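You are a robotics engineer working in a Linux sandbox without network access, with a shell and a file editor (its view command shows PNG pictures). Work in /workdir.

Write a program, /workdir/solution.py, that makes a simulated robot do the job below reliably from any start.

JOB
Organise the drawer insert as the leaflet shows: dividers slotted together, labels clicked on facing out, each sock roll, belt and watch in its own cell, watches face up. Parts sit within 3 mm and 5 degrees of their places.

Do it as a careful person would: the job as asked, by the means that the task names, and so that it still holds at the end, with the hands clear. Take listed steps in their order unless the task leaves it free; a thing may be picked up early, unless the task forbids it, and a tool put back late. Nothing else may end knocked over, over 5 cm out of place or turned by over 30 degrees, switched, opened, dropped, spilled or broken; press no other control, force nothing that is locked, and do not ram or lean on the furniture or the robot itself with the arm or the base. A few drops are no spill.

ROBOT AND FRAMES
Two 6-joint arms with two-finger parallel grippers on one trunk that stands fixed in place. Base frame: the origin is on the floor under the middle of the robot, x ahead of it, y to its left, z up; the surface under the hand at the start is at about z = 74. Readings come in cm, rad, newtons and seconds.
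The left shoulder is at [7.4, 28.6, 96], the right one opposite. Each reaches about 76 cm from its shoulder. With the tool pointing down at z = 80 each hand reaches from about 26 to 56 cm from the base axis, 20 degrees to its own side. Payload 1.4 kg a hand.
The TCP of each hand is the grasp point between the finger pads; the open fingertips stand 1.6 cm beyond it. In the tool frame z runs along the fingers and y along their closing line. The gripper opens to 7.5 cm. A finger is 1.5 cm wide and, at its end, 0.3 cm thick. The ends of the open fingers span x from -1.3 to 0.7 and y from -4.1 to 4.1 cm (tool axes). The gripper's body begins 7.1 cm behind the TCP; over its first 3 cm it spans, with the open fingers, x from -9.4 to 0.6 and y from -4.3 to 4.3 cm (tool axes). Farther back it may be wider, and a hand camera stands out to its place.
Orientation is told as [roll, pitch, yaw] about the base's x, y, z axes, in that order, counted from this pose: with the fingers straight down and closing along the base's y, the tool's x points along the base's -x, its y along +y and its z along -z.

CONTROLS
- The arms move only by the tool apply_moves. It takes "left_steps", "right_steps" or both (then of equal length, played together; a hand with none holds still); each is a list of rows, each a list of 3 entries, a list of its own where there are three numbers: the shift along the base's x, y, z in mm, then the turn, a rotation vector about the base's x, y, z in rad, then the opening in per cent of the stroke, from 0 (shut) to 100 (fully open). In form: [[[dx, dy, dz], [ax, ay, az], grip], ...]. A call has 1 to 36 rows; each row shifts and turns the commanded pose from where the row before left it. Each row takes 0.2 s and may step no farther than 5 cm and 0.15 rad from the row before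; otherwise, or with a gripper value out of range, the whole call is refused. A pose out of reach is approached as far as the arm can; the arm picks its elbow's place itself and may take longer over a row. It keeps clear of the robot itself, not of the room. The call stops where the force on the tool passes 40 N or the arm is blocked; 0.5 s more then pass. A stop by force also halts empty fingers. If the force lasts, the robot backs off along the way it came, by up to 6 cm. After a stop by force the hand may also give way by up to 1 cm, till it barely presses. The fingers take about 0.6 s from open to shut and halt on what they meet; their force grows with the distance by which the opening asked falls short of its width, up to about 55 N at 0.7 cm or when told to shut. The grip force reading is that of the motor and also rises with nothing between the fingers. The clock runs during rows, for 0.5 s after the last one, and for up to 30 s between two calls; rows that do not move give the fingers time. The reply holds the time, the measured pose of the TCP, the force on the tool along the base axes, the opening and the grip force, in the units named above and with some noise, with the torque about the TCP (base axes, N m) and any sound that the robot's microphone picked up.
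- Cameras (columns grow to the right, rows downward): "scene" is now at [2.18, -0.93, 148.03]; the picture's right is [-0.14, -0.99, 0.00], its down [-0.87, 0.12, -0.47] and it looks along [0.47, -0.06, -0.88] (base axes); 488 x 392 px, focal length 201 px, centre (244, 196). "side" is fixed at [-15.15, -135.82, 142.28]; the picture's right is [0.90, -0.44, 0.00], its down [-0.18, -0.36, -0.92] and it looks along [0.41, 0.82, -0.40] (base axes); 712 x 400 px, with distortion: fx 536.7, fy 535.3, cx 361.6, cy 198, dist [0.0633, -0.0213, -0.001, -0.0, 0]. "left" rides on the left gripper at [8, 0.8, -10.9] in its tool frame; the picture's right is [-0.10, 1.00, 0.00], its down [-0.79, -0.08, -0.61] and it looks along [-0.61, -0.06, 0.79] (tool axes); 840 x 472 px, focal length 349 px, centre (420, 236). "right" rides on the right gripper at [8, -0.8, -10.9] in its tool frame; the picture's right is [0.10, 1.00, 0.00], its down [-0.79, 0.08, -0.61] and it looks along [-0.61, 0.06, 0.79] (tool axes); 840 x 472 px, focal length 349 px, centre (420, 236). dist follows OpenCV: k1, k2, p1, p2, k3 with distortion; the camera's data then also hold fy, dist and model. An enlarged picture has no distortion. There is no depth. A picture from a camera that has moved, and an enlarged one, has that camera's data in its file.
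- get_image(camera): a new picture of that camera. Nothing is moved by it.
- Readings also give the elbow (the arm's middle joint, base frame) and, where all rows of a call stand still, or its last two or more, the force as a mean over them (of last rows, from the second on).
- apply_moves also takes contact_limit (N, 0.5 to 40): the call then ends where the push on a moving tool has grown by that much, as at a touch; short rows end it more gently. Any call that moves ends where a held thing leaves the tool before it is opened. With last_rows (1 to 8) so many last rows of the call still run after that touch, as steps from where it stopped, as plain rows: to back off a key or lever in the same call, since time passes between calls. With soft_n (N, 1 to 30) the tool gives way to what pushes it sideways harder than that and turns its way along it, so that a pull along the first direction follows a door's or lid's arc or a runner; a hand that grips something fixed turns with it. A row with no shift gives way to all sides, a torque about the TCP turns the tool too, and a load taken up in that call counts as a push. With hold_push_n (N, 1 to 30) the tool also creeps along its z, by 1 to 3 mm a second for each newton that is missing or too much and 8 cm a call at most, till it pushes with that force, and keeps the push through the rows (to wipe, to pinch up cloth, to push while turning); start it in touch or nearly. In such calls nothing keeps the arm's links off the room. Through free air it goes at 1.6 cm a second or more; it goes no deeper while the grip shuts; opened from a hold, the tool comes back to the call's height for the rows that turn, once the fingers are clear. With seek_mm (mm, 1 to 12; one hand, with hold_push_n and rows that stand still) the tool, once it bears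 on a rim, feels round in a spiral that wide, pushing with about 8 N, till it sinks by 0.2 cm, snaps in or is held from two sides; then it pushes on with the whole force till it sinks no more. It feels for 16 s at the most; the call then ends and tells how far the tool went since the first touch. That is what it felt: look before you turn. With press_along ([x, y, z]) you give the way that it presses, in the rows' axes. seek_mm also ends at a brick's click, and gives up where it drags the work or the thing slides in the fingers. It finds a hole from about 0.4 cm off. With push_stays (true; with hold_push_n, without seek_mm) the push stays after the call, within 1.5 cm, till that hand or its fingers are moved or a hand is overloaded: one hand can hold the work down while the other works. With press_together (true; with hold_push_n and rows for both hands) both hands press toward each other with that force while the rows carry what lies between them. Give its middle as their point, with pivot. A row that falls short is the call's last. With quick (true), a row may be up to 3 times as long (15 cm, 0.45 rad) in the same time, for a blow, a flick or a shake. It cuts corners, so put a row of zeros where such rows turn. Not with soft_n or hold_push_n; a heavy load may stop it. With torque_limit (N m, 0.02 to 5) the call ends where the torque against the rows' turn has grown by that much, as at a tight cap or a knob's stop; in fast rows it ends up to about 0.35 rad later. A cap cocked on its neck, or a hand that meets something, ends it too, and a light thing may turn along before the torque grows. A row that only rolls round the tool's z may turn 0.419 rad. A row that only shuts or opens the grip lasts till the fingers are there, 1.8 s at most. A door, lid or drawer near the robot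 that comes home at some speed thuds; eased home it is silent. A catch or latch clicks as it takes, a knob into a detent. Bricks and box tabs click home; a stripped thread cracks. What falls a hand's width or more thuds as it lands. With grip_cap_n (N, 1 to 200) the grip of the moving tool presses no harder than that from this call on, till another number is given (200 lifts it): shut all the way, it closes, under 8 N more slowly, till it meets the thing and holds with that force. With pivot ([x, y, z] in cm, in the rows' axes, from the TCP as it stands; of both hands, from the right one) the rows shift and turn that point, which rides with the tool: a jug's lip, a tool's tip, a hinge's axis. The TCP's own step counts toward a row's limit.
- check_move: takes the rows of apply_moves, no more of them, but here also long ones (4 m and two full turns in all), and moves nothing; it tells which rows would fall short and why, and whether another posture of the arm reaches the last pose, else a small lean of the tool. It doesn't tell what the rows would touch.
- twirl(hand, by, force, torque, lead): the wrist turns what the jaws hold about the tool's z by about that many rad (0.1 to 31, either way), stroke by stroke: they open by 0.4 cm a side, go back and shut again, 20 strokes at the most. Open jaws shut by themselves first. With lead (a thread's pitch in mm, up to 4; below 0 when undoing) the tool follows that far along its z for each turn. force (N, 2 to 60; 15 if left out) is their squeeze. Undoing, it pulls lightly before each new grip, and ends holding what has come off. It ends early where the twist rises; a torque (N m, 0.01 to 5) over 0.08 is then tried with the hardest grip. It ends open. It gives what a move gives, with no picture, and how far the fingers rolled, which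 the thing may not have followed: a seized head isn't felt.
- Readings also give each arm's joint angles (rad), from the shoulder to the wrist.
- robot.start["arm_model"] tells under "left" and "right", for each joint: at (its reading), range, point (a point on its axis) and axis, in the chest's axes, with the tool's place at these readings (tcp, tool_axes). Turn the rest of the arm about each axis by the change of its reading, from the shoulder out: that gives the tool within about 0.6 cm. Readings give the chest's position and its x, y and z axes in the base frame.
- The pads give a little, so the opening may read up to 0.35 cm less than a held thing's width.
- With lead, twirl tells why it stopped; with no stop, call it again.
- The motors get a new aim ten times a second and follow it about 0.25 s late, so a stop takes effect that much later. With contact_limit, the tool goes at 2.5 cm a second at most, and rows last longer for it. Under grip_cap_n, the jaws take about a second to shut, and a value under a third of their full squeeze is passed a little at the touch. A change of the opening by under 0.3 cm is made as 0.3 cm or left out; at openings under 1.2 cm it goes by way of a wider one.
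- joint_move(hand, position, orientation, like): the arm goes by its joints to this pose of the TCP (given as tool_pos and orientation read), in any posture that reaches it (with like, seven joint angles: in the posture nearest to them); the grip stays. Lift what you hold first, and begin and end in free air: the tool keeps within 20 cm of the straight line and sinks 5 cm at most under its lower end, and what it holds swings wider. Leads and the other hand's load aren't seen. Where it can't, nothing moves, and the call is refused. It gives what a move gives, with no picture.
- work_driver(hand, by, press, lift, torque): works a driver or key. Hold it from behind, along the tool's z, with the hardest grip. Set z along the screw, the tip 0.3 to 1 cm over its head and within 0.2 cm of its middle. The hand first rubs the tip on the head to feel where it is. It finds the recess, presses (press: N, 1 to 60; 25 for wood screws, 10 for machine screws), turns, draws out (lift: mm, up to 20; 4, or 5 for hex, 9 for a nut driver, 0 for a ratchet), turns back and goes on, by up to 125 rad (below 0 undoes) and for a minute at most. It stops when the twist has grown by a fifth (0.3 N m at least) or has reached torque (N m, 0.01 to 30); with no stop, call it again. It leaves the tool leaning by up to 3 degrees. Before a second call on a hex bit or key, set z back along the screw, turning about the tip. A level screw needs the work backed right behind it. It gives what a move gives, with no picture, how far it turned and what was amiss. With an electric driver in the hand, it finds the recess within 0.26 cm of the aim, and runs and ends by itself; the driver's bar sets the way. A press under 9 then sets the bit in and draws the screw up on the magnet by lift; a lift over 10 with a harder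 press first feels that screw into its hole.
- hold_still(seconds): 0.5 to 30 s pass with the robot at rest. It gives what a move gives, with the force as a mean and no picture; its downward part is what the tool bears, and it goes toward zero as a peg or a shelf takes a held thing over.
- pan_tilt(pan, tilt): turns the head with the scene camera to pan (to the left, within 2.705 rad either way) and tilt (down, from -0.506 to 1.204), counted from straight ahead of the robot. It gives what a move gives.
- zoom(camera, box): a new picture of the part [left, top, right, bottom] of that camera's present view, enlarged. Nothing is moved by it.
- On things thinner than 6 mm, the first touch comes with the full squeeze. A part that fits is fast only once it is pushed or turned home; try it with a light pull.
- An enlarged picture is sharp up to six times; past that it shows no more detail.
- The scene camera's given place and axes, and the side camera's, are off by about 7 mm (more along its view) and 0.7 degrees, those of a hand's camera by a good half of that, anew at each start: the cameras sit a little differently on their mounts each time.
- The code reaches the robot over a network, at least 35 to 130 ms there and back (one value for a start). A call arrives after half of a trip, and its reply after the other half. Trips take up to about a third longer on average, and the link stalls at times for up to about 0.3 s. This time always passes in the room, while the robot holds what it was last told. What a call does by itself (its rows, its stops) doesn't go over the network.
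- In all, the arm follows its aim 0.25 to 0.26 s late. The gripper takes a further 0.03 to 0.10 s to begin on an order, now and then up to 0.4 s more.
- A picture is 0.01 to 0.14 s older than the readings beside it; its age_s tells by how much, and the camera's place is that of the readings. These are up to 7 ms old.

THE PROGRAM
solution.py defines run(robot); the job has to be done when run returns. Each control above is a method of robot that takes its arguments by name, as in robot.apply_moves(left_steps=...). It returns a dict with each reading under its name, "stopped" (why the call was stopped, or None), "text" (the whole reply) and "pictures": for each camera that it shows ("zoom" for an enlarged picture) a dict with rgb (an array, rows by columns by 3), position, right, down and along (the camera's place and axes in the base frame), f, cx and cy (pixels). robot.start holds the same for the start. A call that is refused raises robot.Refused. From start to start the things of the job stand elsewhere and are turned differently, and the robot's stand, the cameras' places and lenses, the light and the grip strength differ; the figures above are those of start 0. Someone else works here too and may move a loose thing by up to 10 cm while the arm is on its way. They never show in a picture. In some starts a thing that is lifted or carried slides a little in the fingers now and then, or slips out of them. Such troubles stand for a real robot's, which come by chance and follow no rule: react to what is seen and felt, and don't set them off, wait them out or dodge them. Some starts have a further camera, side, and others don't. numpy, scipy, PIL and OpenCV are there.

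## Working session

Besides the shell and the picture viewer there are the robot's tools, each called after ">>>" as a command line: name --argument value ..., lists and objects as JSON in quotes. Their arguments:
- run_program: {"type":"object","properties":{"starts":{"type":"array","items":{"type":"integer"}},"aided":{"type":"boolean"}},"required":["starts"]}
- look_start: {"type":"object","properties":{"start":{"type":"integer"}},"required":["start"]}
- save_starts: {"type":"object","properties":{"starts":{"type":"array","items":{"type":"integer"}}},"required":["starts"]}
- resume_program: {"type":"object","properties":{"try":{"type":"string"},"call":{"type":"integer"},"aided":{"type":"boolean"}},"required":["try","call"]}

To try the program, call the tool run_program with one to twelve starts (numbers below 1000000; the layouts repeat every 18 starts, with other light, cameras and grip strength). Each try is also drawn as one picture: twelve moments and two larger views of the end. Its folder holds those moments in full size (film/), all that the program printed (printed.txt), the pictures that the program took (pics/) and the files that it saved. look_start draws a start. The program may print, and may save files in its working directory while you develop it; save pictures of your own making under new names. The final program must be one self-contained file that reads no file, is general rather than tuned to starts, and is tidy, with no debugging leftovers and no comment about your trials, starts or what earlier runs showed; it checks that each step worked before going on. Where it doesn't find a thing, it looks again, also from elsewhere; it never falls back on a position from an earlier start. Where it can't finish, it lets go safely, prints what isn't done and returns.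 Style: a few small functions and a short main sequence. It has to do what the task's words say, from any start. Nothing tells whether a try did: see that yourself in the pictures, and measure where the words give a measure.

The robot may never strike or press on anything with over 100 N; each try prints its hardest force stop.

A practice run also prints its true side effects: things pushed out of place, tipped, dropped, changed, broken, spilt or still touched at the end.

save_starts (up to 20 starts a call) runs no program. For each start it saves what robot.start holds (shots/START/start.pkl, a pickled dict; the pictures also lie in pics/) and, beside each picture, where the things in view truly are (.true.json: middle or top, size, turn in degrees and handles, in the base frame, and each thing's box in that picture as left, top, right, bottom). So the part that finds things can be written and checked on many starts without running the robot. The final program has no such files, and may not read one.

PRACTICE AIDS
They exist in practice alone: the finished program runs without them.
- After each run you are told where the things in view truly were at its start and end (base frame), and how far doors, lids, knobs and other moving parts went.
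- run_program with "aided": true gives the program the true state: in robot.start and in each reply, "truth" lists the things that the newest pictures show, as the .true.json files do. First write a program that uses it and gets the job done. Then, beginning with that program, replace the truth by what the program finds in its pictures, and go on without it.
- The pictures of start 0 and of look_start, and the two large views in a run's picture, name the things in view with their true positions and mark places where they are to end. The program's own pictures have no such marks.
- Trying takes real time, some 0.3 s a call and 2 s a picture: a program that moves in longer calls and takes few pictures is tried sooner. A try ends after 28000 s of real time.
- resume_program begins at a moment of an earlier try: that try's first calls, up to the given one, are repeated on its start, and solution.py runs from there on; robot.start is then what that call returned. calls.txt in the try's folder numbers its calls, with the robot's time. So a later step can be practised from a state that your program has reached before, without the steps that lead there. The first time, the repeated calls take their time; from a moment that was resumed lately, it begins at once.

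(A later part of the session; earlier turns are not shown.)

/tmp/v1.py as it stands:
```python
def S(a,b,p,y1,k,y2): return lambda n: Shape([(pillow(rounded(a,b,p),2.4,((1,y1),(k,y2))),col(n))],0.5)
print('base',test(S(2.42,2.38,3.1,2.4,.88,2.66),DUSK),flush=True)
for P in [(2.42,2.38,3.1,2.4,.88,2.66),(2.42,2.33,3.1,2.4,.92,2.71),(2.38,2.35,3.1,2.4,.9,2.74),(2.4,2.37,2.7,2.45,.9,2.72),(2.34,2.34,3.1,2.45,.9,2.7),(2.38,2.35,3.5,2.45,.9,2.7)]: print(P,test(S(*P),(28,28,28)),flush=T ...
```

```bash
cd /workdir && cat src/e_motion.py
```

```text
# ---------------------------------------------------------------- moving an arm

def clearances(parts, obstacles, cap):
    """The least distance of each obstacle from these things, up to cap."""
    points = np.vstack([apply(t.T, t.shape.points) for t in parts])
    low, high, least = points.min(0) - cap, points.max(0) + cap, np.full(len(obstacles), float(cap))
    for k, obstacle in enumerate(obstacles):
        corners = apply(obstacle.T, obstacle.shape.corners)
        if (corners.min(0) < high).all() and (corners.max(0) > low).all():
            least[k] = obstacle.distance(points, cap).min()
            edges = apply(obstacle.T, obstacle.shape.points)
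            edges = edges[((edges > low) & (edges < high)).all(1)]
            if len(edges):
                least[k] = min(least[k], *[t.distance(edges, cap).min() for t in parts])
    return least


def clearance(parts, obstacles, cap=2.0):
    return clearances(parts, obstacles, cap).min()


def raised(hand, height):
    """A hand's pose moved up, square to its closing line."""
    up = np.array([0, 0, 1]) - hand[2, 1] * hand[:3, 1]
    return shift(*up * height / norm(up)) @ hand


def eased(count):
    return (1 - np.cos(np.pi * np.arange(1, count + 1) / count)) / 2


class Arm:
    """Brings a hand to true poses in the world, against the friction in the arm's joints."""

    def __init__(self, robot, side):
        self.robot, self.side = robot, side
        mount = inv(read_pose(robot.start, side)) @ camera_pose(robot.start['pictures'][side])
        self.calibration = Calibration(FEET[side], mount)
        self.command = inv(FEET[side]) @ read_pose(robot.start, side)
        self.q = self.aim = angles_for(self.command)
        self.play, self.bias = np.zeros(6), np.zeros(6)
        self.drag = np.array([0.19, 0.32, 0.36, 0.47, 0.4, 0.3]) * DEG
        self.opening, self.held, self.hold, self.span = 7.5, None, None, 0.0
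        self.heard, self.astray = '', False
        self.update(robot.start)

    def update(self, reply):
        q = angles_for(inv(FEET[self.side]) @ read_pose(reply, self.side))
        self.play = np.clip(self.play + (q - self.q) / (0.15 * DEG), -1, 1)
        self.q, self.reply, self.width = q, reply, reply[self.side + '_width']
        self.T = self.calibration.hand(q, self.play)
        if self.held:
            self.held.T = self.T @ self.hold
        if self.width < 0.4 * self.span or 'left the tool' in str(reply.get('stopped')):
            self.held = None

    def parts(self, T=None, width=None):
        """The hand and what it holds, at a pose."""
        T = self.T if T is None else T
        parts = hand_parts(T, self.width if width is None else width) + [Thing(WRIST_PARTS, T)]
        return parts + ([Thing(self.held.shape, T @ self.hold)] if self.held else [])

    def outline(self):
        """All of the arm that can hide something from another camera."""
        joints = apply(self.calibration.foot, chain(self.q)[1][1:5])
        cube = box(*[(-4.5, 4.5)] * 3)
        links = Shape([(np.vstack([a + cube, b + cube]), BLACK) for a, b in zip(joints, joints[1:])], 50)
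        return self.parts()[:4] + [Thing(links)]

    def room(self, T):
        """How far (rad) the joints would be from their limits at a pose; below 0: out of reach."""
        q = self.calibration.angles(T, rounds=1)
        return np.nan_to_num(np.minimum(q - JOINT_LOW, JOINT_HIGH - q).min(), nan=-1.0)

    def send(self, aims, **options):
        """Commands these joint angles, one row each or more where the step is long."""
        grain = np.repeat([0.01, 0.01 * DEG], 3)                # the robot rounds each row to this
        rows, poses, held = [], [self.command], self.held
        for pose in [chain(aim)[0] for aim in aims]:
            step = gap(poses[-1], pose)
            for left in range(int(max(norm(step[:3]) / 4.5, norm(step[3:]) / 0.14)) + 1, 0, -1):
                step = np.round(gap(poses[-1], pose) / left / grain) * grain
                poses.append(nudge(poses[-1], step))
                rows.append([list(step[:3] * 10), list(step[3:]), self.opening / 0.075])
        for k in range(0, len(rows), 36):
            self.update(self.robot.apply_moves(**{self.side + '_steps': rows[k:k + 36]}, **options))
            self.aim, self.command = aims[-1], poses[min(k + 36, len(rows))]
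            self.heard += str(self.reply.get('heard', ''))
            faults = [text for key, text in self.reply.items()
                      if text and (key == 'stopped' or 'out of reach' in key)]
            if faults or held is not self.held:
                self.aim, self.command, self.astray = self.q, chain(self.q)[0], True
                raise Trouble(f'the {self.side} arm stopped: {(faults + ["the grip is empty"])[0]}')

    def back_off(self, height=6.0):
        """Lifts the hand from what it may touch; after a stop, it also sets the commanded pose anew."""
        for rise in (height, height / 2):
            if self.room(raised(self.T, rise)) > 0:
                self.slide(raised(self.T, rise), 1.0, not self.astray)
                break
        if self.astray:
            aim, self.astray = np.clip(self.q, JOINT_LOW, JOINT_HIGH), False
            T = FEET[self.side] @ chain(aim)[0]
            angles = Rotation.from_matrix(T[:3, :3] @ DOWN).as_euler('xyz')
            with contextlib.suppress(self.robot.Refused):
                self.update(self.robot.joint_move(
                    hand=self.side, position=list(T[:3, 3]), orientation=list(angles),
                    like=self.reply[self.side + '_joint angles']))
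                self.aim, self.command = aim, chain(aim)[0]

    def lag(self, q, way):
        """By how much joints that move these ways stay behind their aims, from friction and weight."""
        load = weight_torques(*chain(q)) * DEG
        return self.bias - SAG * load + (self.drag + LOAD_FRICTION * abs(load)) * way

    def follow(self, path, free=True):
        """Moves through these joint angles, each aimed beyond by what its friction will take."""
        before, at, lead, way, aims = self.q, self.q, self.aim - self.q, np.zeros(6), []
        for q in path:
            moves = abs(q - at) > 0.07 * DEG
            way, at = np.where(moves, np.sign(q - at), way), np.where(moves, q, at)
            aims.append(at + np.where(way, self.lag(at, way), lead))
        self.send(aims + aims[-1:])
        if free:
            short = np.clip(at - self.q, -0.6 * DEG, 0.6 * DEG) * abs(way)
            stuck = abs(self.q - before) < 0.04 * DEG
            self.bias = 0.9 * self.bias + np.where(stuck, 0.06 * DEG * way, 0.12 * short)
            self.drag = np.maximum(self.drag + 0.04 * short * way, 0.1 * DEG)

    def slide(self, T, step=1.0, free=True):
        """Moves the hand in a straight line."""
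        x = gap(self.T, T)
        count = int(1.6 * max(norm(x[:3]), 25 * norm(x[3:])) / step) + 1
        poses = [nudge(self.T, s * x) for s in eased(count)]
        if min(self.room(pose) for pose in poses) < -0.04:
            raise Trouble(f'a pose is out of reach of the {self.side} arm')
        change = self.calibration.angles(T) - self.q
        play = np.where(abs(change) > 0.3 * DEG, np.sign(change), self.play)
        self.follow([self.calibration.angles(pose, play) for pose in poses], free)

    def settle(self, T, within=0.1, points=np.zeros((1, 3)), tries=8):
        """Slides to a pose and corrects till the given points of the hand are near their places."""
        for _ in range(tries):
            miss = norm(apply(self.T, points) - apply(T, points)).max()
            if miss < within and norm(gap(self.T, T)[3:]) < 10 * DEG * within:
                break
            self.slide(T)

    def descend(self, T, within):
        """Settles at a pose a little lower down, unless the hand catches on something."""
        for _ in range(2):
            self.slide(T, 0.7, False)
            if self.T[2, 3] < T[2, 3] + 0.6:
                return self.settle(T, within, tries=5)
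        raise Trouble('the hand has caught on something')

    def urge(self, T):
        """Aims farther by as much as the hand has stayed short of a pose."""
        short = self.calibration.angles(T, self.play) - self.q
        self.send([self.aim + s * short for s in (0.5, 1, 1)])

    def bear(self, T, force, point):
        """Aims at a pose and so far beyond it that the arm's soft joints push with this force (N)."""
        q = self.calibration.angles(T)
        hand, points, axes = chain(q)
        X = hand @ inv(T)
        torques = np.cross(axes, apply(X, point) - points) @ X[:3, :3] @ force / 100
        goal = q + torques / STIFFNESS + self.lag(q, np.tanh(torques / STIFFNESS / DEG))
        self.send([self.aim + s * (goal - self.aim) for s in (0.25, 0.5, 0.75, 1, 1)])

    def relax(self):
        """Takes the strain off the joints where they stand."""
        self.bear(self.T, np.zeros(3), self.T[:3, 3])

    def swing(self, goal, obstacles, margin=1.5, tries=2):
        """Moves by the joints to these angles, in an arc high or near enough to clear the obstacles."""
        def room(q):
            return clearances(self.parts(self.calibration.hand(q, 0)), obstacles, margin)

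        needed = np.minimum(room(self.q), room(goal))
        needed = np.minimum(needed - 0.15, 0.7 * needed)
        for rise, tuck in ((0, 0), (0.1, 0), (0.2, 0), (0.35, 0), (0.1, 0.4), (0.2, 0.7), (0.5, 0), (0, 1),
                           (0.35, 1)):
            s = eased(int(max(abs(goal - self.q).max(), 2 * rise + tuck) / 0.05) + 3)
            path, arc = self.q + np.outer(s, goal - self.q), 4 * s * (1 - s)
            path[:, 1:4] += tuck * arc[:, None] * (TUCKED - path[:, 1:4])
            path[:, 1] -= rise * np.sqrt(arc)
            if all((room(q) >= needed).all() for q in path):
                return self.follow(path.clip(JOINT_LOW - 0.04, JOINT_HIGH + 0.04))
        if tries == 1:
            raise Trouble(f'no free way for the {self.side} arm')
        self.back_off(4)
        self.swing(goal, obstacles, margin / 2, tries - 1)

    def grip(self, opening, rows=3, **options):
        self.opening = float(np.clip(opening, 0, 7.5))
        self.send([self.aim] * rows, **options)

    def take(self, thing):
        self.held, self.hold = thing, inv(self.T) @ thing.T

    def let_go(self, extra=0.9):
        self.held = None
        self.grip(max(self.width, self.span) + extra)
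        self.back_off()
```

```bash
cd /workdir && cat src/b_models.py | head -230
```

```text
# ---------------------------------------------------------------- the things of the job

TABLE_Z, FLOOR_Z, RIM_Z = -0.8, 0.8, 6.0
WHITE, FELT, MAT, WOOD = (242, 248, 254), (165, 165, 163), (64, 73, 89), (138, 111, 79)
BEECH, WALNUT, SHADE, BLACK = (200, 168, 122), (115, 72, 50), (90, 90, 90), (0, 0, 0)
CUSHION, DUSK = (195, 186, 174), (26, 26, 26)
RACK_Y, LONG_X, SHORT_Y = (20.5, 24.3, 28.1, 31.9, 35.7), (4, -4), (-7.5, 0, 7.5)


def finger(side):
    """One finger, with its inner face at y = 0: a thin blade and the wedge behind it."""
    tip = box((-0.72, 0.46), (0, 0.29 * side), (1.52,))
    waist = box((-2.93, 0.54), (0.02 * side, 0.74 * side), (-1.22,))
    root = box((-5.9, 0.54), (0.06 * side, 2.46 * side), (-5.3,))
    return Shape([(np.vstack([tip, waist]), BLACK), (np.vstack([waist, root]), BLACK)], 0.25)


FINGERS = finger(-1), finger(1)
WRIST_PARTS = Shape([(box((-8, -0.8), (-3.6, 3.6), (-21, -8.8)), BLACK),
                     (box((-0.8, 9.8), (-2.1, 2.1), (-12.8, -9.8)), BLACK)], 0.8)
GUARD = Shape([(box((-17, 15), (-13, 13), (-30, 9)), BLACK)], 3)      # room left around an idle hand
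BACKDROP = Shape([(box((-9, 3), (-9, 9), (1.6, 1.61)), WHITE)], 50)


@functools.lru_cache(None)
def palm(half):
    return Shape([(np.vstack([box((-6.2, 1.1), (-half, half), (-5.0,)),
                              box((-9.4, 1.1), (-half, half), (-6.4, -8.8))]), BLACK)], 0.8)


def hand_parts(T, width):
    """Both fingers and the palm, which the fingers' carriers widen as they open."""
    return [Thing(FINGERS[0], T @ shift(y=-width / 2)), Thing(FINGERS[1], T @ shift(y=width / 2)),
            Thing(palm(max(4.4, round(width) / 2 + 2.6)), T)]


def insert_solids(floor=FELT):
    solids = [(box((-12.5, 12.5), (-15.5, 15.5), (0, FLOOR_Z)), floor)]
    for s in (-1, 1):
        solids += [(box((12 * s, 13 * s), (-16, 16), (0, RIM_Z)), WHITE),
                   (box((-13, 13), (15 * s, 16 * s), (0, RIM_Z)), WHITE)]
        for half, deep, top, colour in ((0.65, 0.6, 4.4, WHITE), (0.24, 0.61, 4.0, SHADE)):
            solids += [(box((12 * s, (12 - deep) * s), (y - half, y + half), (1, top)), colour)
                       for y in SHORT_Y]
            solids += [(box((x - half, x + half), (15 * s, (15 - deep) * s), (1, top)), colour)
                       for x in LONG_X]
    return solids


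def rack_solids():
    """The mat with the blocks that hold the dividers and the stands for the labels."""
    solids = [(box((-17.5, 35), (-58, 58), (TABLE_Z - 0.01, TABLE_Z)), WOOD),
              (box((-15.05, 19), (-44.05, 44.05), (TABLE_Z, -0.01)), BEECH),
              (box((-14.72, 18.67), (-43.72, 43.72), (-0.1, 0)), MAT)]
    solids += [(box((x - 0.45, x + 0.45), (38.9, 43.5), (0, 2.4)), BEECH) for x in (-8, 2, 12)]
    for y, s, t in itertools.product(RACK_Y, (-1, 1), (-1, 1)):
        x = 2 + s * (11 if y < 26 else 8.5)
        solids.append((box((x - 0.78, x + 0.78), (y + 0.3 * t, y + 0.87 * t), (0, 1.4)), BEECH))
    return solids


INSERT, RACK = Shape(insert_solids()), Shape(rack_solids())
SHADED_INSERT = Shape(insert_solids(DUSK))                # as it looks around the things in its cells


def divider_shape(half, notches, up, colour):
    """A divider along x: a bar, and the teeth between the notches on its upper or lower side."""
    cuts = np.r_[-half, np.ravel([(x - 0.25, x + 0.25) for x in notches]), half].reshape(-1, 2)
    return Shape([(box((-half, half), (-0.2, 0.2), (0, -2 * up)), colour)]
                 + [(box(xs, (-0.2, 0.2), (0, 2 * up)), colour) for xs in cuts])


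LONG = divider_shape(14.95, SHORT_Y, 1, WALNUT)
SHORT = divider_shape(11.95, sorted(LONG_X), -1, BEECH)
LEAFLET = Thing(Shape([(box((28, 60), (-70, 0), (8, 35)), BLACK)], 3))
UNSEEN = Thing(Shape([(box((-17, 22), (-52, -17), (0, 4.8)), BLACK)], 3))   # where the items lie about
PLATFORM = Shape([(box((-30, 15.3), (-47, 47), (78, 85.4)), (42, 43, 46))], 1.5)


@functools.lru_cache(None)
def clutter(x, y):
    """The back of the table, where other things lie; but there is a bay around a part at x, y."""
    ys, fronts = (-90, y - 13, y - 7, y + 7, y + 13, 90), np.maximum(24, (0, x - 3, x + 5, x - 3, 0))
    solids = [(box((front, 60), ys[k:k + 2], (TABLE_Z, 9)), BLACK) for k, front in enumerate(fronts)]
    return Thing(Shape(solids, 3))


def label_shape(colour):
    """A label as it sits on the front wall: the web on top, the long leg with the text outside."""
    legs = [[(0.84 * s, 0), (0.54 * s, 0), (0.54 * s, 0.45 - h), (0.74 * s, -h), (0.84 * s, -h)]
            for s, h in ((-1, 2.0), (1, 1.1))]
    solids = [box((-0.84, 0.84), (-2.2, 2.2), (0, 0.5))] + [prism(leg, (-2.2, 2.2), 1) for leg in legs]
    text = box((-0.85, -0.7), (-1.93, 1.93), (-0.25, -1.65))
    return Shape([(solid, colour) for solid in solids], 0.2, [(text, WHITE)])


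def rounded(a, b, power, count=16):
    """The outline of an oval with these half axes, the squarer the higher the power."""
    t = (np.arange(count) + 0.5) * 2 * np.pi / count
    r = (abs(np.cos(t)) ** power + abs(np.sin(t)) ** power) ** (-1 / power)
    return np.c_[a * r * np.cos(t), b * r * np.sin(t)]


def disc(radius, zs):
    return prism(rounded(radius, radius, 2), zs, 2)


def pillow(section, height, ends):
    """A body along y, made of a section scaled by k at y and at -y for each (k, y) in ends."""
    return np.vstack([prism(section * k + (0, height), (-y, y), 1) for k, y in ends])


def sock_shape(colour):
    """A sock roll on the ground, with its axis along y."""
    return Shape([(pillow(rounded(2.42, 2.35, 3), 2.4, ((1, 2.42), (0.92, 2.71))), colour)], 0.5)


def belt_shape(top, side):
    return Shape([(disc(2.7, (0, 2.95)), side), (disc(2.7, (2.95, 3)), top),
                  (disc(0.58, (-0.01, 3.01)), np.multiply(side, 0.3))], 0.5)


def watch_shape(colour):
    """A watch on its cushion, with the strap along x."""
    return Shape([(pillow(rounded(2.16, 1.81, 4, 12), 1.99, ((1, 2.1), (0.76, 2.62))), CUSHION),
                  (pillow(rounded(2.23, 2.02, 4, 12), 2.02, ((1, 0.45),)), colour),
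                  (disc(1.78, (3.85, 4.43)), colour), (disc(1.45, (4.3, 4.45)), WHITE)], 0.5)


LABELS = {'pink label': (label_shape((225, 138, 170)), 7.5),
          'green label': (label_shape((86, 150, 106)), -3.75),
          'yellow label': (label_shape((228, 200, 80)), -11.25)}
ITEMS = {'white sock': (sock_shape((250, 254, 260)), (8, 11.25)),
         'grey sock': (sock_shape((168, 173, 180)), (0, 11.25)),
         'black sock': (sock_shape((29, 30, 32)), (-8, 11.25)),
         'pink sock': (sock_shape((275, 57, 175)), (8, 3.75)),
         'teal sock': (sock_shape((75, 172, 159)), (0, 3.75)),
         'red sock': (sock_shape((126, 32, 43)), (-8, 3.75)),
         'black belt': (belt_shape((46, 46, 45), (24, 23, 22)), (8, -3.75)),
         'brown belt': (belt_shape((138, 92, 70), (85, 50, 34)), (0, -3.75)),
         'cream belt': (belt_shape((265, 258, 232), (170, 160, 142)), (-8, -3.75)),
         'gold watch': (watch_shape((175, 140, 62)), (8, -11.25)),
         'blue watch': (watch_shape((70, 112, 190)), (0, -11.25)),
         'red watch': (watch_shape((175, 68, 66)), (-8, -11.25))}
```

```bash
cd /workdir && cat dev/c1.py | head -30; sed -n 520,536p runs/046_start160/calls.txt | cut -c1-200; ls runs/046_start160 | head -30; ls runs/046_start160/pics | tail -20; cat dev/build.sh; cat dev/trace.py 2>/dev/null | head -80
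```

```text
import pickle,sys,numpy as np
np.set_printoptions(precision=2,suppress=True,linewidth=170)
C=pickle.load(open(f'/workdir/runs/{sys.argv[1]}/calls.pkl','rb')); a,b=int(sys.argv[2]),int(sys.argv[3])
for n,name,kw,r in C:
    if a<=n<=b:
        s='right' if 'right_steps' in kw or kw.get('hand')=='right' else 'left' if 'left_steps' in kw or kw.get('hand')=='left' else None
        if not s: print(n,name,kw.get('camera','')); continue
        rows=kw.get(s+'_steps',[[[0,0,0],[0,0,0],0]])
        print(n,'%.1f'%r['time'],s[0],len(rows),'d',np.sum([x[0] for x in rows],0).round(1),(np.sum([x[1] for x in rows],0)*57.3).round(1),'g%.1f'%(rows[-1][2]*.075),'->',np.array(r[s+'_tool_pos']),'F',np.array(r[s+'_wrist_force']).round(),'w',r[s+'_width'],r[s+'_grasp_force'],r.get('stopped') or '',r.get('heard') or '')
520 1049.0 s apply_moves
521 1053.2 s apply_moves
522 1053.3 s get_image
523 1056.0 s apply_moves
524 1057.0 s apply_moves
525 1058.0 s apply_moves
526 1059.1 s apply_moves
527 1060.3 s apply_moves
528 1061.9 s apply_moves
529 1063.1 s apply_moves
530 1064.4 s apply_moves
531 1066.0 s apply_moves
532 1068.7 s apply_moves
533 1068.8 s zoom
534 1070.3 s apply_moves
535 1077.4 s apply_moves
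536 1077.5 s get_image
calls.pkl
calls.txt
ck_670_yellow_label.pkl
film
film.png
log.txt
pics
printed.txt
solution.py
views.pkl
705_left.json
705_left.png
710_left.json
710_left.png
713_left.json
713_left.png
715_left.json
715_left.png
718_left.json
718_left.png
721_zoom.json
721_zoom.png
722_zoom.json
722_zoom.png
724_left.json
724_left.png
727_left.json
727_left.png
730_left.json
730_left.png
#!/bin/bash
# usage: dev/build.sh experiment.py
cd /workdir
( for f in src/[a-z]_*.py; do cat $f; echo; echo; done; [ -n "$1" ] && cat dev/trace.py "$@" ) > solution.py
python -c "import ast;ast.parse(open('solution.py').read())"


# ---- dev only
import pickle, time, traceback, io
np.set_printoptions(precision=2, suppress=True, linewidth=170)
LOGF = open('log.txt', 'w')
_print = print
def log(*a): _print(*a, file=LOGF, flush=True)
def print(*a):
    log('PRINT', SPY[0].n, *a)
    if a[0].startswith(('Not done', 'The drawer', 'Stopping')): _print(*a)
LIMIT = 4200
class TimeUp(BaseException): pass
def describe(T):
    R = T[:3, :3]; return '[yaw %.0f lean %.0f]' % (np.arctan2(-R[0, 1], R[1, 1]) / DEG, np.sign(-R[2, 0]) * np.arccos(min(1, -R[2, 2])) / DEG)
SPY = []
class Spy:
    def __init__(s, robot): s._r, s.start, s.Refused, s.n, s.calls = robot, robot.start, robot.Refused, 0, []; SPY.append(s)
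    def __getattr__(s, name):
        f = getattr(s._r, name)
        def g(**kw):
            r = f(**kw); s.n += 1
            extra = [str(v)[:200] for k, v in r.items() if ('reach' in k or k in ('stopped', 'heard')) and v]
            if extra: log('#', s.n, name, extra)
            s.calls.append((s.n, name, kw, {k: v for k, v in r.items() if k != 'pictures'}))
            if r.get('time', 0) > LIMIT: raise TimeUp
            return r
        return g
VIEWS = []
def keep(b, tag, view, things=None):
    if not hasattr(view, 'jpg'): view.jpg = cv2.imencode('.jpg', view.image.clip(0, 255).astype(np.uint8), [1, 85])[1]
    VIEWS.append((SPY[0].n, tag, view.T.copy(), view.f, view.centre, view.jpg, [(t.name, t.T.copy()) for t in (things or [])],
                  [(t.T.copy(), [c for c, _ in t.shape.solids]) for t in view.cover]))
_look = Bench.look
def look(s, arm, *a, **k):
    T = arm.T; t = time.process_time(); v = _look(s, arm, *a, **k)
    log('look', s.robot.n, arm.side, 'share %.2f' % v.share, 'at', arm.T[:3, 3], 'moved', gap(T, arm.T)[:3], gap(T, arm.T)[3:] / DEG, 't %.1f' % (time.process_time() - t))
    keep(s, 'look', v, s.things(*s.kit, UNSEEN)); return v
Bench.look = look
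class _P(pickle.Pickler):
    def persistent_id(s, o):
        if isinstance(o, Spy): return ('R',)
        if isinstance(o, type) and globals().get(o.__name__) is o: return ('G', o.__name__)
        if isinstance(o, (Shape, Thing)):
            for k, v in globals().items():
                if v is o and k.isupper(): return ('G', k)
                if isinstance(v, dict) and k.isupper():
                    for kk, vv in v.items():
                        if vv[0] is o: return ('D', k, kk)
        if isinstance(o, np.ndarray) and o.size > 100000: return ('N',)
def checkpoint(b, name):
    for a in b.arms: a.reply = {k: v for k, v in a.reply.items() if k != 'pictures'}
    f = io.BytesIO(); _P(f).dump(b)
    open('ck_%d_%s.pkl' % (b.robot.n, name), 'wb').write(f.getvalue()); log('checkpoint', name, b.robot.n); dump(b.robot)
def restore(robot, path):
    class U(pickle.Unpickler):
        def persistent_load(s, p): return robot if p[0] == 'R' else None if p[0] == 'N' else globals()[p[1]] if p[0] == 'G' else globals()[p[1]][p[2]][0]
    robot.n = int(path.split('/')[-1].split('_')[1])
    return U(open(path, 'rb')).load()
def dump(spy): pickle.dump(spy.calls, open('calls.pkl', 'wb')); pickle.dump(VIEWS, open('views.pkl', 'wb'))
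def traced(body):
    def run(robot):
        spy = Spy(robot)
        try: body(spy)
        except TimeUp: _print('dev time limit'); log('TIME UP')
        except Exception: _print(traceback.format_exc()[-1000:]); log(traceback.format_exc())
        dump(spy)
    return run
```

```bash
cd /workdir && cat src/f_bench.py
```

```text
# ---------------------------------------------------------------- the work place

def copies(things):
    return [Thing(t.shape, t.T) for t in things]


def shifted(view, X):
    """Moves a view, with the hand that it sees, by the transform X."""
    for part in [view] + view.cover:
        part.T = X @ part.T


def viewing_poses(arm, point, back):
    """Poses that show a point to an open hand's camera; they also aim short of one that lies far out."""
    home, mount = (arm.calibration.foot[:3, 3] - point) * (1, 1, 0), arm.calibration.mount
    shorts = range(0, 16, 3) if norm(home) > 55 or point[0] > 20 else [0]
    turns = itertools.product(range(-150, 151, 15), (-20, -10, 0, 10, 20, 32, 45), (0, -22, 22, -42, 42))

    def in_sight(target):
        x, y, z = apply(inv(mount), target)
        sight = np.linspace(mount[:3, 3], target, 30)
        return (abs(x) < 0.9 * z and abs(y) < 0.5 * z
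                and all(part.distance(sight).min() > 1.1 for part in hand_parts(np.eye(4), 7.5)))

    poses = [hand_pose(point + short * home / norm(home), *np.multiply(angles, DEG)) @ shift(z=-back)
             for angles in turns for short in shorts]
    return [T for T in poses if arm.room(T) > 0.12 and in_sight(apply(inv(T), point))]


class Bench:
    """What is known of the work place, and the ways to look at it."""

    def __init__(self, robot, dividers, labels, items):
        self.robot, self.dividers, self.labels, self.items = robot, dividers, labels, items
        self.left, self.right = self.arms = Arm(robot, 'left'), Arm(robot, 'right')
        self.parts = dividers + labels + items
        self.insert, self.rack = self.kit = [Thing(INSERT), Thing(RACK)]
        self.unseen, self.limits, self.focus = [UNSEEN], [], np.zeros(3)
        self.head = self.lookout = None

    def things(self, *but):
        """Everything that is known to stand on the table."""
        but += tuple(arm.held for arm in self.arms)
        return [t for t in self.kit + self.parts + self.unseen if t.T is not None and t not in but]

    def scenery(self, *but):
        """What pictures should show: no part whose whereabouts are in doubt."""
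        return self.things(*but, *[part for part in self.parts if not part.known]) + self.limits[:1]

    def other(self, arm):
        return self.left if arm is self.right else self.right

    def bounds(self):
        return self.limits + [clutter(*np.round(self.focus[:2]))]

    def obstacles(self, arm):
        return self.things() + self.bounds() + [Thing(GUARD, self.other(arm).T)]

    def fits(self, arm, T, margin):
        """Whether a hand reaches a pose and has room there."""
        return arm.room(T) > 0.06 and clearance(arm.parts(T), self.obstacles(arm), margin) >= margin

    def travel(self, arm, T, margin=1.5):
        if arm.room(T) < -0.04:
            raise Trouble(f'a pose is out of reach of the {arm.side} arm')
        if arm is self.right:
            self.lookout = None
        arm.swing(arm.calibration.angles(T), self.obstacles(arm), margin)

    def park(self, arm):
        s = 1 if arm is self.left else -1
        goal = angles_for(inv(FEET[arm.side]) @ hand_pose((13, 55 * s, 100), 70 * DEG * s))
        if arm is self.right:
            self.lookout = None
        if abs(goal - arm.q).max() > 0.1:
            arm.swing(goal, self.obstacles(arm) if self.limits else [])

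    def make_way(self, arm, watch=False):
        """Takes the other arm aside; the right one can go where its camera watches the insert."""
        if arm is self.right or not watch:
            self.park(self.other(arm))
        elif not self.lookout:
            poses = (hand_pose((x, -37, 25), yaw * DEG, pitch * DEG)
                     for pitch in (42, 28) for yaw in (80, 68, 56) for x in (-4, 2, -8))
            pose = next((T for T in poses if self.right.room(T) > 0.1), None)
            if pose is None:
                return self.park(self.right)
            self.right.grip(0, 1)
            self.travel(self.right, pose)
            self.lookout = self.look(self.right)

    def picture(self, camera, T):
        """A new view from a camera that is thought to be at this pose, or at a function of its own."""
        picture = self.robot.get_image(camera=camera)['pictures'][camera]
        view = View(picture, T(camera_pose(picture)))
        view.camera, view.picture = camera, picture
        return view

    def enlarged(self, view, point, breadth):
        """A new and sharper view of so many cm around a point of a view whose camera has not moved."""
        half = view.f * breadth / 2 / norm(point - view.T[:3, 3]) * view.size / view.size[0]
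        half = np.clip(half, view.size / 12, view.size / 2.2)
        middle = np.clip(view.pixel(np.array(point, float)), half, view.size - half)
        zoom = self.robot.zoom(camera=view.camera, box=np.r_[middle - half, middle + half].tolist())
        zoom = zoom['pictures']['zoom']
        close = View(zoom, view.T @ inv(camera_pose(view.picture)) @ camera_pose(zoom))
        close.cover = view.cover + [t for arm in self.arms if arm.side != view.camera and self.limits
                                    for t in arm.outline()]
        return close

    def watch(self, point, breadth):
        """Views of a place from the head and, if it is on the lookout, from the right hand."""
        return [self.enlarged(view, point, breadth) for view in (self.head, self.lookout) if view]

    def find_kit(self):
        """Finds the insert and the rack with the head's camera, and from them the arms' feet."""
        for tilt in (1.0, 0.9, 1.1):
            self.robot.pan_tilt(pan=0.05, tilt=tilt)
            view, kit = self.picture('scene', lambda T: shift(-42, 0, -74.8) @ T), copies(self.things(UNSEEN))
            search(view, kit, [], spread([7, 7, 0.7], [0.7, 0.7, 3]), np.zeros(3), 0.7, 8)
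            shifted(view, inv(kit[0].T))
            views = [self.enlarged(view, (0, y, 0), 78) for y in (-30, 0, 30)]
            kit = copies(self.things(UNSEEN))
            share = fit(views, kit, [], spread(0.5, 0.5), np.zeros(3))[0]
            log('kit', share)
            if share > 0.62:
                break
        else:
            raise Trouble('the drawer insert was not found')
        shifted(view, inv(kit[0].T))
        told = camera_pose(view.picture)
        base = frame(rz(gap(told, view.T)[5]), view.T[:3, 3]) @ shift(*-told[:3, 3])
        self.head, self.limits = view, [Thing(PLATFORM, base), Thing(PLATFORM, base @ shift(1.3)), LEAFLET]
        for arm in self.arms:
            arm.calibration.foot = base @ FEET[arm.side]
            arm.update(arm.reply)

    def on_insert(self, T):
        return (abs(apply(inv(self.insert.T), T[:3, 3])[:2]) < (13, 16)).all()

    def follow_insert(self):
        """Measures the insert again; if it has been shifted, its places and contents go along."""
        riders = [t for t in self.things(self.rack, UNSEEN) if self.on_insert(t.T)]
        view, others = self.enlarged(self.head, self.insert.middle(), 56), self.scenery(*riders)
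        centre, near, far = self.insert.T[:3, 3], copies(riders), copies(riders)
        share = fit([view], near, others, spread([0.15, 0.15, 0], [0, 0, 0.5]), centre)[0]
        if share < 0.5:
            better = search(view, far, others, spread([4, 4, 0], [0, 0, 10]), centre, 0.6)[0]
            share, near = (better, far) if better > share + 0.15 else (share, near)
        X = near[0].T @ inv(self.insert.T)
        log('  insert', round(share, 2), gap(np.eye(4), X)[[0, 1, 5]] * [1, 1, 57]); keep(None, 'insert', view, riders[1:])
        if share > 0.5 and norm(apply(X, INSERT.corners) - INSERT.corners).max() > 0.2:
            for thing in riders:
                thing.T = X @ thing.T
            for part in self.parts:
                part.place = X @ part.place
            return X
        return np.eye(4)

    def look(self, arm):
        """A view from a hand's camera, placed by the kit; it also refines the arm's calibration."""
        calibration = arm.calibration
        view = self.picture(arm.side, lambda _: calibration.camera(arm.q, arm.play))
        view.cover, eye = hand_parts(view.T @ inv(calibration.mount), arm.width), view.T[:3, 3]
        rates = calibration.rates(arm.q, arm.play)
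        doubt = calibration.doubt(rates)
        blur = norm(pixel_rates(view, apply(view.T, [[0, 0, 28]] * 2), np.eye(2), eye) @ doubt).max()
        marks = self.kit + [d for d in self.dividers if d.known and d is not arm.held]
        kit, others = copies(marks), self.scenery(*marks) + self.other(arm).outline() + arm.parts()[4:]
        view.share, info = fit([view], kit, others, 1.5 * doubt, eye) if blur < 4 else (0.0, None)
        if view.share < 0.5:
            far = copies(marks)
            share, far_info = search(view, far, others, doubt * max(1.3, 5 / blur), eye, 0.7)
            if share > max(0.55, view.share + 0.15):
                view.share, info, kit = share, far_info, far
        if view.share > 0.35:
            shifted(view, self.insert.T @ inv(kit[0].T))
            calibration.learn(arm.q, arm.play, rates, view.T, info)
            arm.update(arm.reply)
        return view

    def calibrate(self, arm):
        """Shows the kit to a hand's camera in varied postures, the first of them well above it."""
        s = 1 if arm is self.left else -1
        stances = [((-2, 4 * s, 20), -25 * s, 15, 0), ((-6, 14 * s, 20), 15 * s, 5, 0),
                   ((0, 2 * s, 15), -70 * s, 25, 0), ((-4, 8 * s, 14), 30 * s, 20, 15 * s),
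                   ((2, 22 * s, 14), -40 * s, 0, -10 * s), ((-9, -4 * s, 13), -95 * s, 20, 0),
                   ((0, 0, 13), 0, 30, 0), ((-4, 16 * s, 12), -80 * s, -10, 0),
                   ((6, -6 * s, 13), -35 * s, 20, 0)]
        calibration, pictures = arm.calibration, []
        for p, *turns in stances:
            poses = [hand_pose(p, *np.add(turns, (0, lean, 0)) * DEG) for lean in (0, 10, 20, 30)]
            for T in [T for T in poses if self.fits(arm, T, 3)][:1]:
                self.travel(arm, T, 3)
                pictures.append(self.look(arm).picture)
                calibration.renew()
        calibration.mount, share = find_mount(pictures, calibration.mount, arm.width)
        log('mount', arm.side, share, calibration.mount[:3, 3], len(calibration.sightings))
        if len(calibration.sightings) < 4 or share < 0.5:
            raise Trouble(f'the {arm.side} arm could not be calibrated')
        calibration.renew()
        arm.update(arm.reply)

    def inspect(self, point, count=1, back=7.5):
        """Views of a point from the nearer hand's camera: a steep one first, then from other sides."""
        point = np.array(point, float)
        arm = min(self.arms, key=lambda a: norm(a.calibration.foot[:3, 3] - point) - 8 * (a is self.left))
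        self.make_way(arm, self.lookout and point[1] > -5)
        if arm.opening < 7.5:
            arm.grip(7.5, 1)
        poses = viewing_poses(arm, point, back)
        eyes = np.array([(T @ arm.calibration.mount)[:3, 3] - point for T in poses]).reshape(-1, 3)
        eyes /= norm(eyes)[:, None]
        merit = eyes[:, 2] - [0.05 * abs(arm.calibration.angles(T, rounds=0) - arm.q).max()
                              + 0.02 * norm(apply(inv(T), point)[:2]) for T in poses]
        apart, views = np.full(len(poses), 0.6), []
        for _ in range(count):
            for k in np.argsort(-merit - 1.5 * apart):
                sight = point + np.outer(np.arange(3.5, back + 10, 0.3), eyes[k])
                if (self.fits(arm, poses[k], 1.5)
                        and all(t.distance(sight).min() > 0.3 for t in self.kit + self.limits)):
                    self.travel(arm, poses[k])
                    views.append(self.look(arm))
                    apart = np.minimum(apart, norm(eyes - eyes[k]))
                    break
        return [self.balance(view) for view in views]

    def balance(self, view, *but):
        return balance(view, self.scenery(UNSEEN, *but))

    def from_above(self, *points):
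        """The head's views of these places, with both arms out of its way."""
        for arm in self.arms:
            self.park(arm)
        return [self.balance(self.enlarged(self.head, point, 60)) for point in points]
```

```bash
cd /workdir && python dev/c1.py 046_start160 519 534; python dev/c1.py 046_start160 612 632; ls runs/046_start160/pics | head -50; cat dev/v1.py | head -30
```

```text
519 get_image left
520 1049.0 l 1 d [0. 0. 0.] [0. 0. 0.] g0.0 -> [55.58 59.24 81.7 ] F [-1. -0.  2.] w 0.0 41.6  
521 1053.2 l 18 d [79.7  1.6  3.1] [-12.9 -32.7  31.7] g0.0 -> [63.48 59.31 82.34] F [-2. -1.  2.] w 0.0 41.6  
522 get_image left
523 1056.0 l 9 d [ -4.   10.6 -43. ] [ 0.6  0.3 -0.7] g0.0 -> [63.17 60.04 78.03] F [4. 1. 1.] w 0.0 41.7  
524 1057.0 l 2 d [2.6 1.2 3.5] [-0.4 -0.9  0.8] g0.0 -> [63.43 60.24 78.06] F [-7. -4.  1.] w 0.0 41.5  
525 1058.0 l 2 d [ 3.   2.6 20. ] [ 1.4 -1.1 -0.7] g0.0 -> [63.47 60.25 78.2 ] F [-0. -1. -2.] w 0.0 41.5  
526 1059.1 l 2 d [-4.6  0.6 -2.6] [0.1 1.2 0.6] g0.0 -> [63.28 60.29 78.13] F [ 7.  4. -2.] w 0.0 41.8  
527 1060.3 l 3 d [  1.2  -3.1 -24.5] [-0.8  0.2 -0.7] g0.0 -> [63.44 60.29 77.85] F [-7. -4.  2.] w 0.0 41.3  
528 1061.9 l 5 d [-18.8 -13.6 -28.2] [-2.9  5.   0.3] g0.0 -> [63.16 59.99 77.08] F [-0.  1.  4.] w 0.0 41.4  
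529 1063.1 l 3 d [-9.8  1.7  0.2] [-0.1 -0.   0. ] g0.0 -> [62.92 60.33 77.04] F [ 2. -0.  4.] w 0.0 41.2  
530 1064.4 l 3 d [-10.1   1.2   0.2] [-0.1 -0.   0. ] g0.0 -> [61.22 60.21 76.36] F [2. 1. 3.] w 0.0 40.9  
531 1066.0 l 5 d [19.7  8.  26.9] [ 2.4 -4.2  0.1] g0.0 -> [60.9  59.94 75.87] F [-2. -1. -1.] w 0.0 41.0  
532 1068.7 l 10 d [  1.8 -12.2  56.9] [-0.1  0.1  0.4] g0.0 -> [61.32 58.97 80.64] F [ 3.  2. -3.] w 0.0 40.9  
533 zoom scene
534 1070.3 l 1 d [0. 0. 0.] [0. 0. 0.] g7.5 -> [61.25 58.94 80.72] F [ 4.  2. -1.] w 7.5 0.1  
612 get_image left
613 1352.5 l 1 d [0. 0. 0.] [0. 0. 0.] g0.0 -> [55.65 59.03 81.63] F [0. 0. 1.] w 0.0 41.6  
614 1356.5 l 17 d [80.5  1.   2.1] [-13.  -32.4  31.5] g0.0 -> [63.66 58.98 82.19] F [-4. -3.  0.] w 0.0 41.1  
615 get_image left
616 1358.9 l 8 d [ -3.8  10.5 -42.7] [ 0.6  0.3 -0.7] g0.0 -> [63.65 59.91 78.42] F [1. 0. 2.] w 0.0 41.2  
617 1360.0 l 2 d [-0.1 -0.3 -0.7] [-0.7 -0.3  0.8] g0.0 -> [63.62 59.92 78.21] F [6. 2. 1.] w 0.0 41.6  
618 1361.0 l 2 d [-3.3  0.  -2.1] [ 0.3  1.1 -0.7] g0.0 -> [63.48 60.1  78.14] F [ 1. -0.  2.] w 0.0 41.7  
619 1362.0 l 2 d [2.1 0.1 2.4] [-0.5 -0.7  0.8] g0.0 -> [63.35 60.   77.76] F [ 6.  4. -0.] w 0.0 41.4  
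620 1363.0 l 2 d [10.9  0.7 27.6] [ 2.  -2.4 -1.2] g0.0 -> [63.52 59.7  77.62] F [ 0.  0. -2.] w 0.0 41.2  
621 1364.0 l 2 d [-0.7 -4.9 -2. ] [-1.   0.4  0.4] g0.0 -> [63.48 59.52 77.58] F [-0. -0. -2.] w 0.0 41.5  
622 1365.0 l 2 d [-1.2  2.9  0.7] [ 1.2  0.6 -0.1] g0.0 -> [63.48 59.7  77.93] F [13.  6. -4.] w 0.0 42.0  
623 1366.0 l 2 d [ -5.4  -3.5 -23.4] [-1.6  1.6  0.7] g0.0 -> [63.48 59.61 77.75] F [-5. -3.  0.] w 0.0 41.6  
624 1367.2 l 3 d [ 2.8  1.3 -5.4] [ 0.4 -0.8  0. ] g0.0 -> [63.63 59.66 77.38] F [-7. -4.  2.] w 0.0 41.8  
625 1368.8 l 5 d [-21.1  -8.3 -28.4] [-2.8  5.  -0.3] g0.0 -> [63.43 59.79 77.07] F [-6. -4.  4.] w 0.0 41.6  
626 1370.0 l 3 d [-10.    1.6   0.2] [-0.1 -0.   0. ] g0.0 -> [63.22 60.05 77.06] F [6. 2. 4.] w 0.0 42.0  
627 1371.2 l 3 d [-10.1   1.2   0.2] [-0.1 -0.   0. ] g0.0 -> [62.38 60.06 77.08] F [6. 3. 4.] w 0.0 41.3  
628 1372.4 l 3 d [-10.    1.5   0.2] [-0.1 -0.   0. ] g0.0 -> [60.66 59.81 75.51] F [8. 2. 0.] w 0.0 41.0  
629 1374.1 l 5 d [22.2  5.7 19.1] [ 2.4 -4.9  0.1] g0.0 -> [60.98 59.7  75.73] F [-9. -4.  1.] w 0.0 41.8  
630 1376.7 l 10 d [ 7.6 -8.6 64.9] [ 0.6 -1.2  0.4] g0.0 -> [61.5  58.97 81.  ] F [ 2.  1. -2.] w 0.0 41.9  
631 zoom scene
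632 1378.3 l 1 d [0. 0. 0.] [0. 0. 0.] g7.5 -> [61.36 58.83 80.91] F [ 3.  2. -2.] w 7.5 0.1  
514_zoom.json
514_zoom.png
519_zoom.json
519_zoom.png
520_zoom.json
520_zoom.png
521_zoom.json
521_zoom.png
524_left.json
524_left.png
528_left.json
528_left.png
531_left.json
531_left.png
534_left.json
534_left.png
543_zoom.json
543_zoom.png
547_left.json
547_left.png
551_left.json
551_left.png
554_left.json
554_left.png
556_left.json
556_left.png
561_left.json
561_left.png
564_left.json
564_left.png
567_left.json
567_left.png
570_left.json
570_left.png
572_left.json
572_left.png
576_left.json
576_left.png
587_zoom.json
587_zoom.png
590_left.json
590_left.png
593_left.json
593_left.png
597_left.json
597_left.png
599_left.json
599_left.png
601_left.json
601_left.png
exec(open('/workdir/dev/lib.py').read())
run,a,b,name=sys.argv[1],int(sys.argv[2]),int(sys.argv[3]),sys.argv[4]; R=float(sys.argv[5]) if len(sys.argv)>5 else 4.5
ims=[]
for v in views(run,lambda n,t:a<=n<=b and t not in('look','insert','items') and (len(sys.argv)<7 or sys.argv[6] in t)):
    th=[t for t in things_of(v) if t.name==name][:1]
    if not th: continue
    c=v.pixel(th[0].middle()); r=v.f*R/norm(th[0].middle()-v.T[:3,3]); sc=150/r
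    M=np.array([[sc,0,150-sc*c[0]],[0,sc,120-sc*c[1]]]); im=cv2.warpAffine((255*(v.image/255)**.75).astype(np.uint8),M,(300,240),flags=cv2.INTER_CUBIC)
    for u in v.pixel(expected_edges(v,th,[Thing(Shape([(box((-99,99),(-99,99),(80,81)),(20,20,90))],500),v.T)],400)[0])@M[:,:2].T+M[:,2]: cv2.circle(im,tuple(int(x) for x in np.round(u*16)),11,(255,0,0),-1,cv2.LINE_AA,4)
    cv2.putText(im,'%d %s'%(v.n,v.tag[:8]),(3,14),0,.5,(255,255,0)); ims.append(im)
ims=ims[:16]; ims+=[ims[0]*0]*(-len(ims)%4); cv2.imwrite('dev/t.png',np.vstack([np.hstack(ims[i:i+4]) for i in range(0,len(ims),4)])[...,::-1])
```

```bash
cd /workdir && cat dev/q9.py; cat dev/ck.py; cat dev/mock.py; cat dev/sub.py; ls runs/*/ck_*label* | awk -F/ '{print $2}' | uniq | tail -40
```

```text
exec(open('/workdir/dev/mock.py').read())
def lying(P,x,y,yaw):
    T=frame(rz(yaw*DEG)@ry(-90*DEG),(x,y,0)); T=shift(*(np.r_[x,y,0]-Thing(P.shape,T).middle()))@T
    return shift(z=float(ground(np.array([x,y])))-apply(T,P.shape.corners)[:,2].min())@T
def solve(b,P,verbose=False):
    out=[]; P.drags=4
    for _ in range(6):
        b.focus=P.middle(); arm,g,spot=plan_move(b,P)
        if arm: return True,out+['%s w%.1f [%s]'%(arm.side[0],g.width,desc(P.T@g.T))]
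        if not P.drags: break
        arm,hand,step=plan_drag(b,P); P.drags-=1
        if not arm: out.append('nodrag'); break
        out.append('drag(%.1f,%.1f)'%tuple(step)); P.T=shift(*step)@P.T
    return False,out
if __name__=='__main__':
    b=mock(16); P=b.labels[2]
    for l in b.labels[:2]: l.T=l.place
    for yaw in range(0,360,45):
        P.T=lying(P,24,49,yaw); b.focus=P.middle(); obs=b.things(P)+b.bounds()
        E=np.array([(reach_ease(b.left,P.T@g.T,6),space_ease(P.T@g.T,g.width+1,obs),space_ease(P.T@g.T,g.width+1,obs[:-1])) for g in P.grasps() if reach_ease(b.left,P.T@g.T,6)>-.3]).reshape(-1,3)
        t=time.time(); print(yaw,'reach',len(E),'space',(E[:,1]>-.3).sum(),'w/o clutter',(E[:,2]>-.3).sum(),*solve(b,P),'%.0fs'%(time.time()-t),flush=True)
exec(open('/workdir/dev/mock.py').read())
import io
def load_ck(path):
    class U(pickle.Unpickler):
        def persistent_load(s,p): return None if p[0] in 'RN' else globals()[p[1]] if p[0]=='G' else globals()[p[1]][p[2]][0]
    return U(open(path,'rb')).load()
exec(open('/workdir/dev/lib.py').read())
def log(*a): pass
def keep(*a): pass
LAY={0:(35.5,-4),1:(45.9,-4),2:(40.5,1),3:(40.5,6),4:(40.5,6),5:(45.5,11),6:(39.9,1.9),7:(45.5,-4),8:(35.5,6),9:(40.5,6),10:(40.5,1),11:(45.5,6),12:(50.4,-3.5),13:(45.5,11),14:(45.5,6),15:(50.5,6),16:(40.5,11),17:(45.5,-4)}
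def mock(lay,seated=True):
    class R: start=pickle.load(open('shots/0/start.pkl','rb'))
    b=Bench(R,make_dividers(),make_labels(),make_items()); base=inv(shift(*LAY[lay],74.8)); b.limits=[Thing(PLATFORM,base),Thing(PLATFORM,base@shift(1.3)),LEAFLET]
    for a in b.arms: a.calibration.foot=base@FEET[a.side]; a.update(a.reply)
    if seated:
        for d in b.dividers: d.T=d.place
    return b
def desc(T):
    R=T[:3,:3]; return 'yaw %.0f lean %.0f'%(np.arctan2(-R[0,1],R[1,1])/DEG,np.sign(-R[2,0])*np.arccos(min(1,-R[2,2]))/DEG)
def chain_plan(b,P):
    out=[]; t=time.time()
    for _ in range(6):
        arm,g,spot=plan_move(b,P)
        if not arm: out.append('FAIL'); break
        out.append('%s w%.1f c%.1f [%s e%.1f/%.1f] -> %s(%.0f,%.0f)[%s e%.1f/%.1f]'%(arm.side[0],g.width,g.cost,desc(P.T@g.T),reach_ease(arm,P.T@g.T,6),space_ease(P.T@g.T,g.width+P.slack(P.T),b.things(P)),spot.way.__name__[:4],*spot.put[:2,3],desc(spot.put@g.T),reach_ease(arm,spot.put@g.T,P.headroom),space_ease(spot.put@g.T,g.width+.4,b.things(P)))); P.T=spot.rest
        if norm(gap(P.T,P.place)[:3])<0.1: P.done=True; break
    return '%.0fs '%(time.time()-t)+' | '.join(out)
def _p(f): return f if '.' in f else '/workdir/src/%s.py'%f
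def sub(f,*pairs):
    f=_p(f); s=open(f).read()
    for a,b in zip(pairs[::2],pairs[1::2]):
        assert s.count(a)==1,(f,a,s.count(a)); s=s.replace(a,b)
    open(f,'w').write(s)
def between(f,a,b,new):
    f=_p(f); s=open(f).read(); i=s.index(a); j=s.index(b,i) if b else len(s); open(f,'w').write(s[:i]+new+s[j:])
037_start114
037_start115
037_start116
037_start117
037_start118
037_start119
037_start120
037_start121
037_start122
037_start123
038_start124
038_start125
038_start126
038_start127
038_start128
038_start129
038_start130
038_start131
041_start133
041_start134
041_start135
041_start137
042_start144
042_start145
042_start146
042_start147
042_start148
042_start149
042_start150
042_start151
042_start152
042_start153
042_start154
042_start155
043_start102
043_start105
043_start145
043_start148
045_start160
046_start160
```

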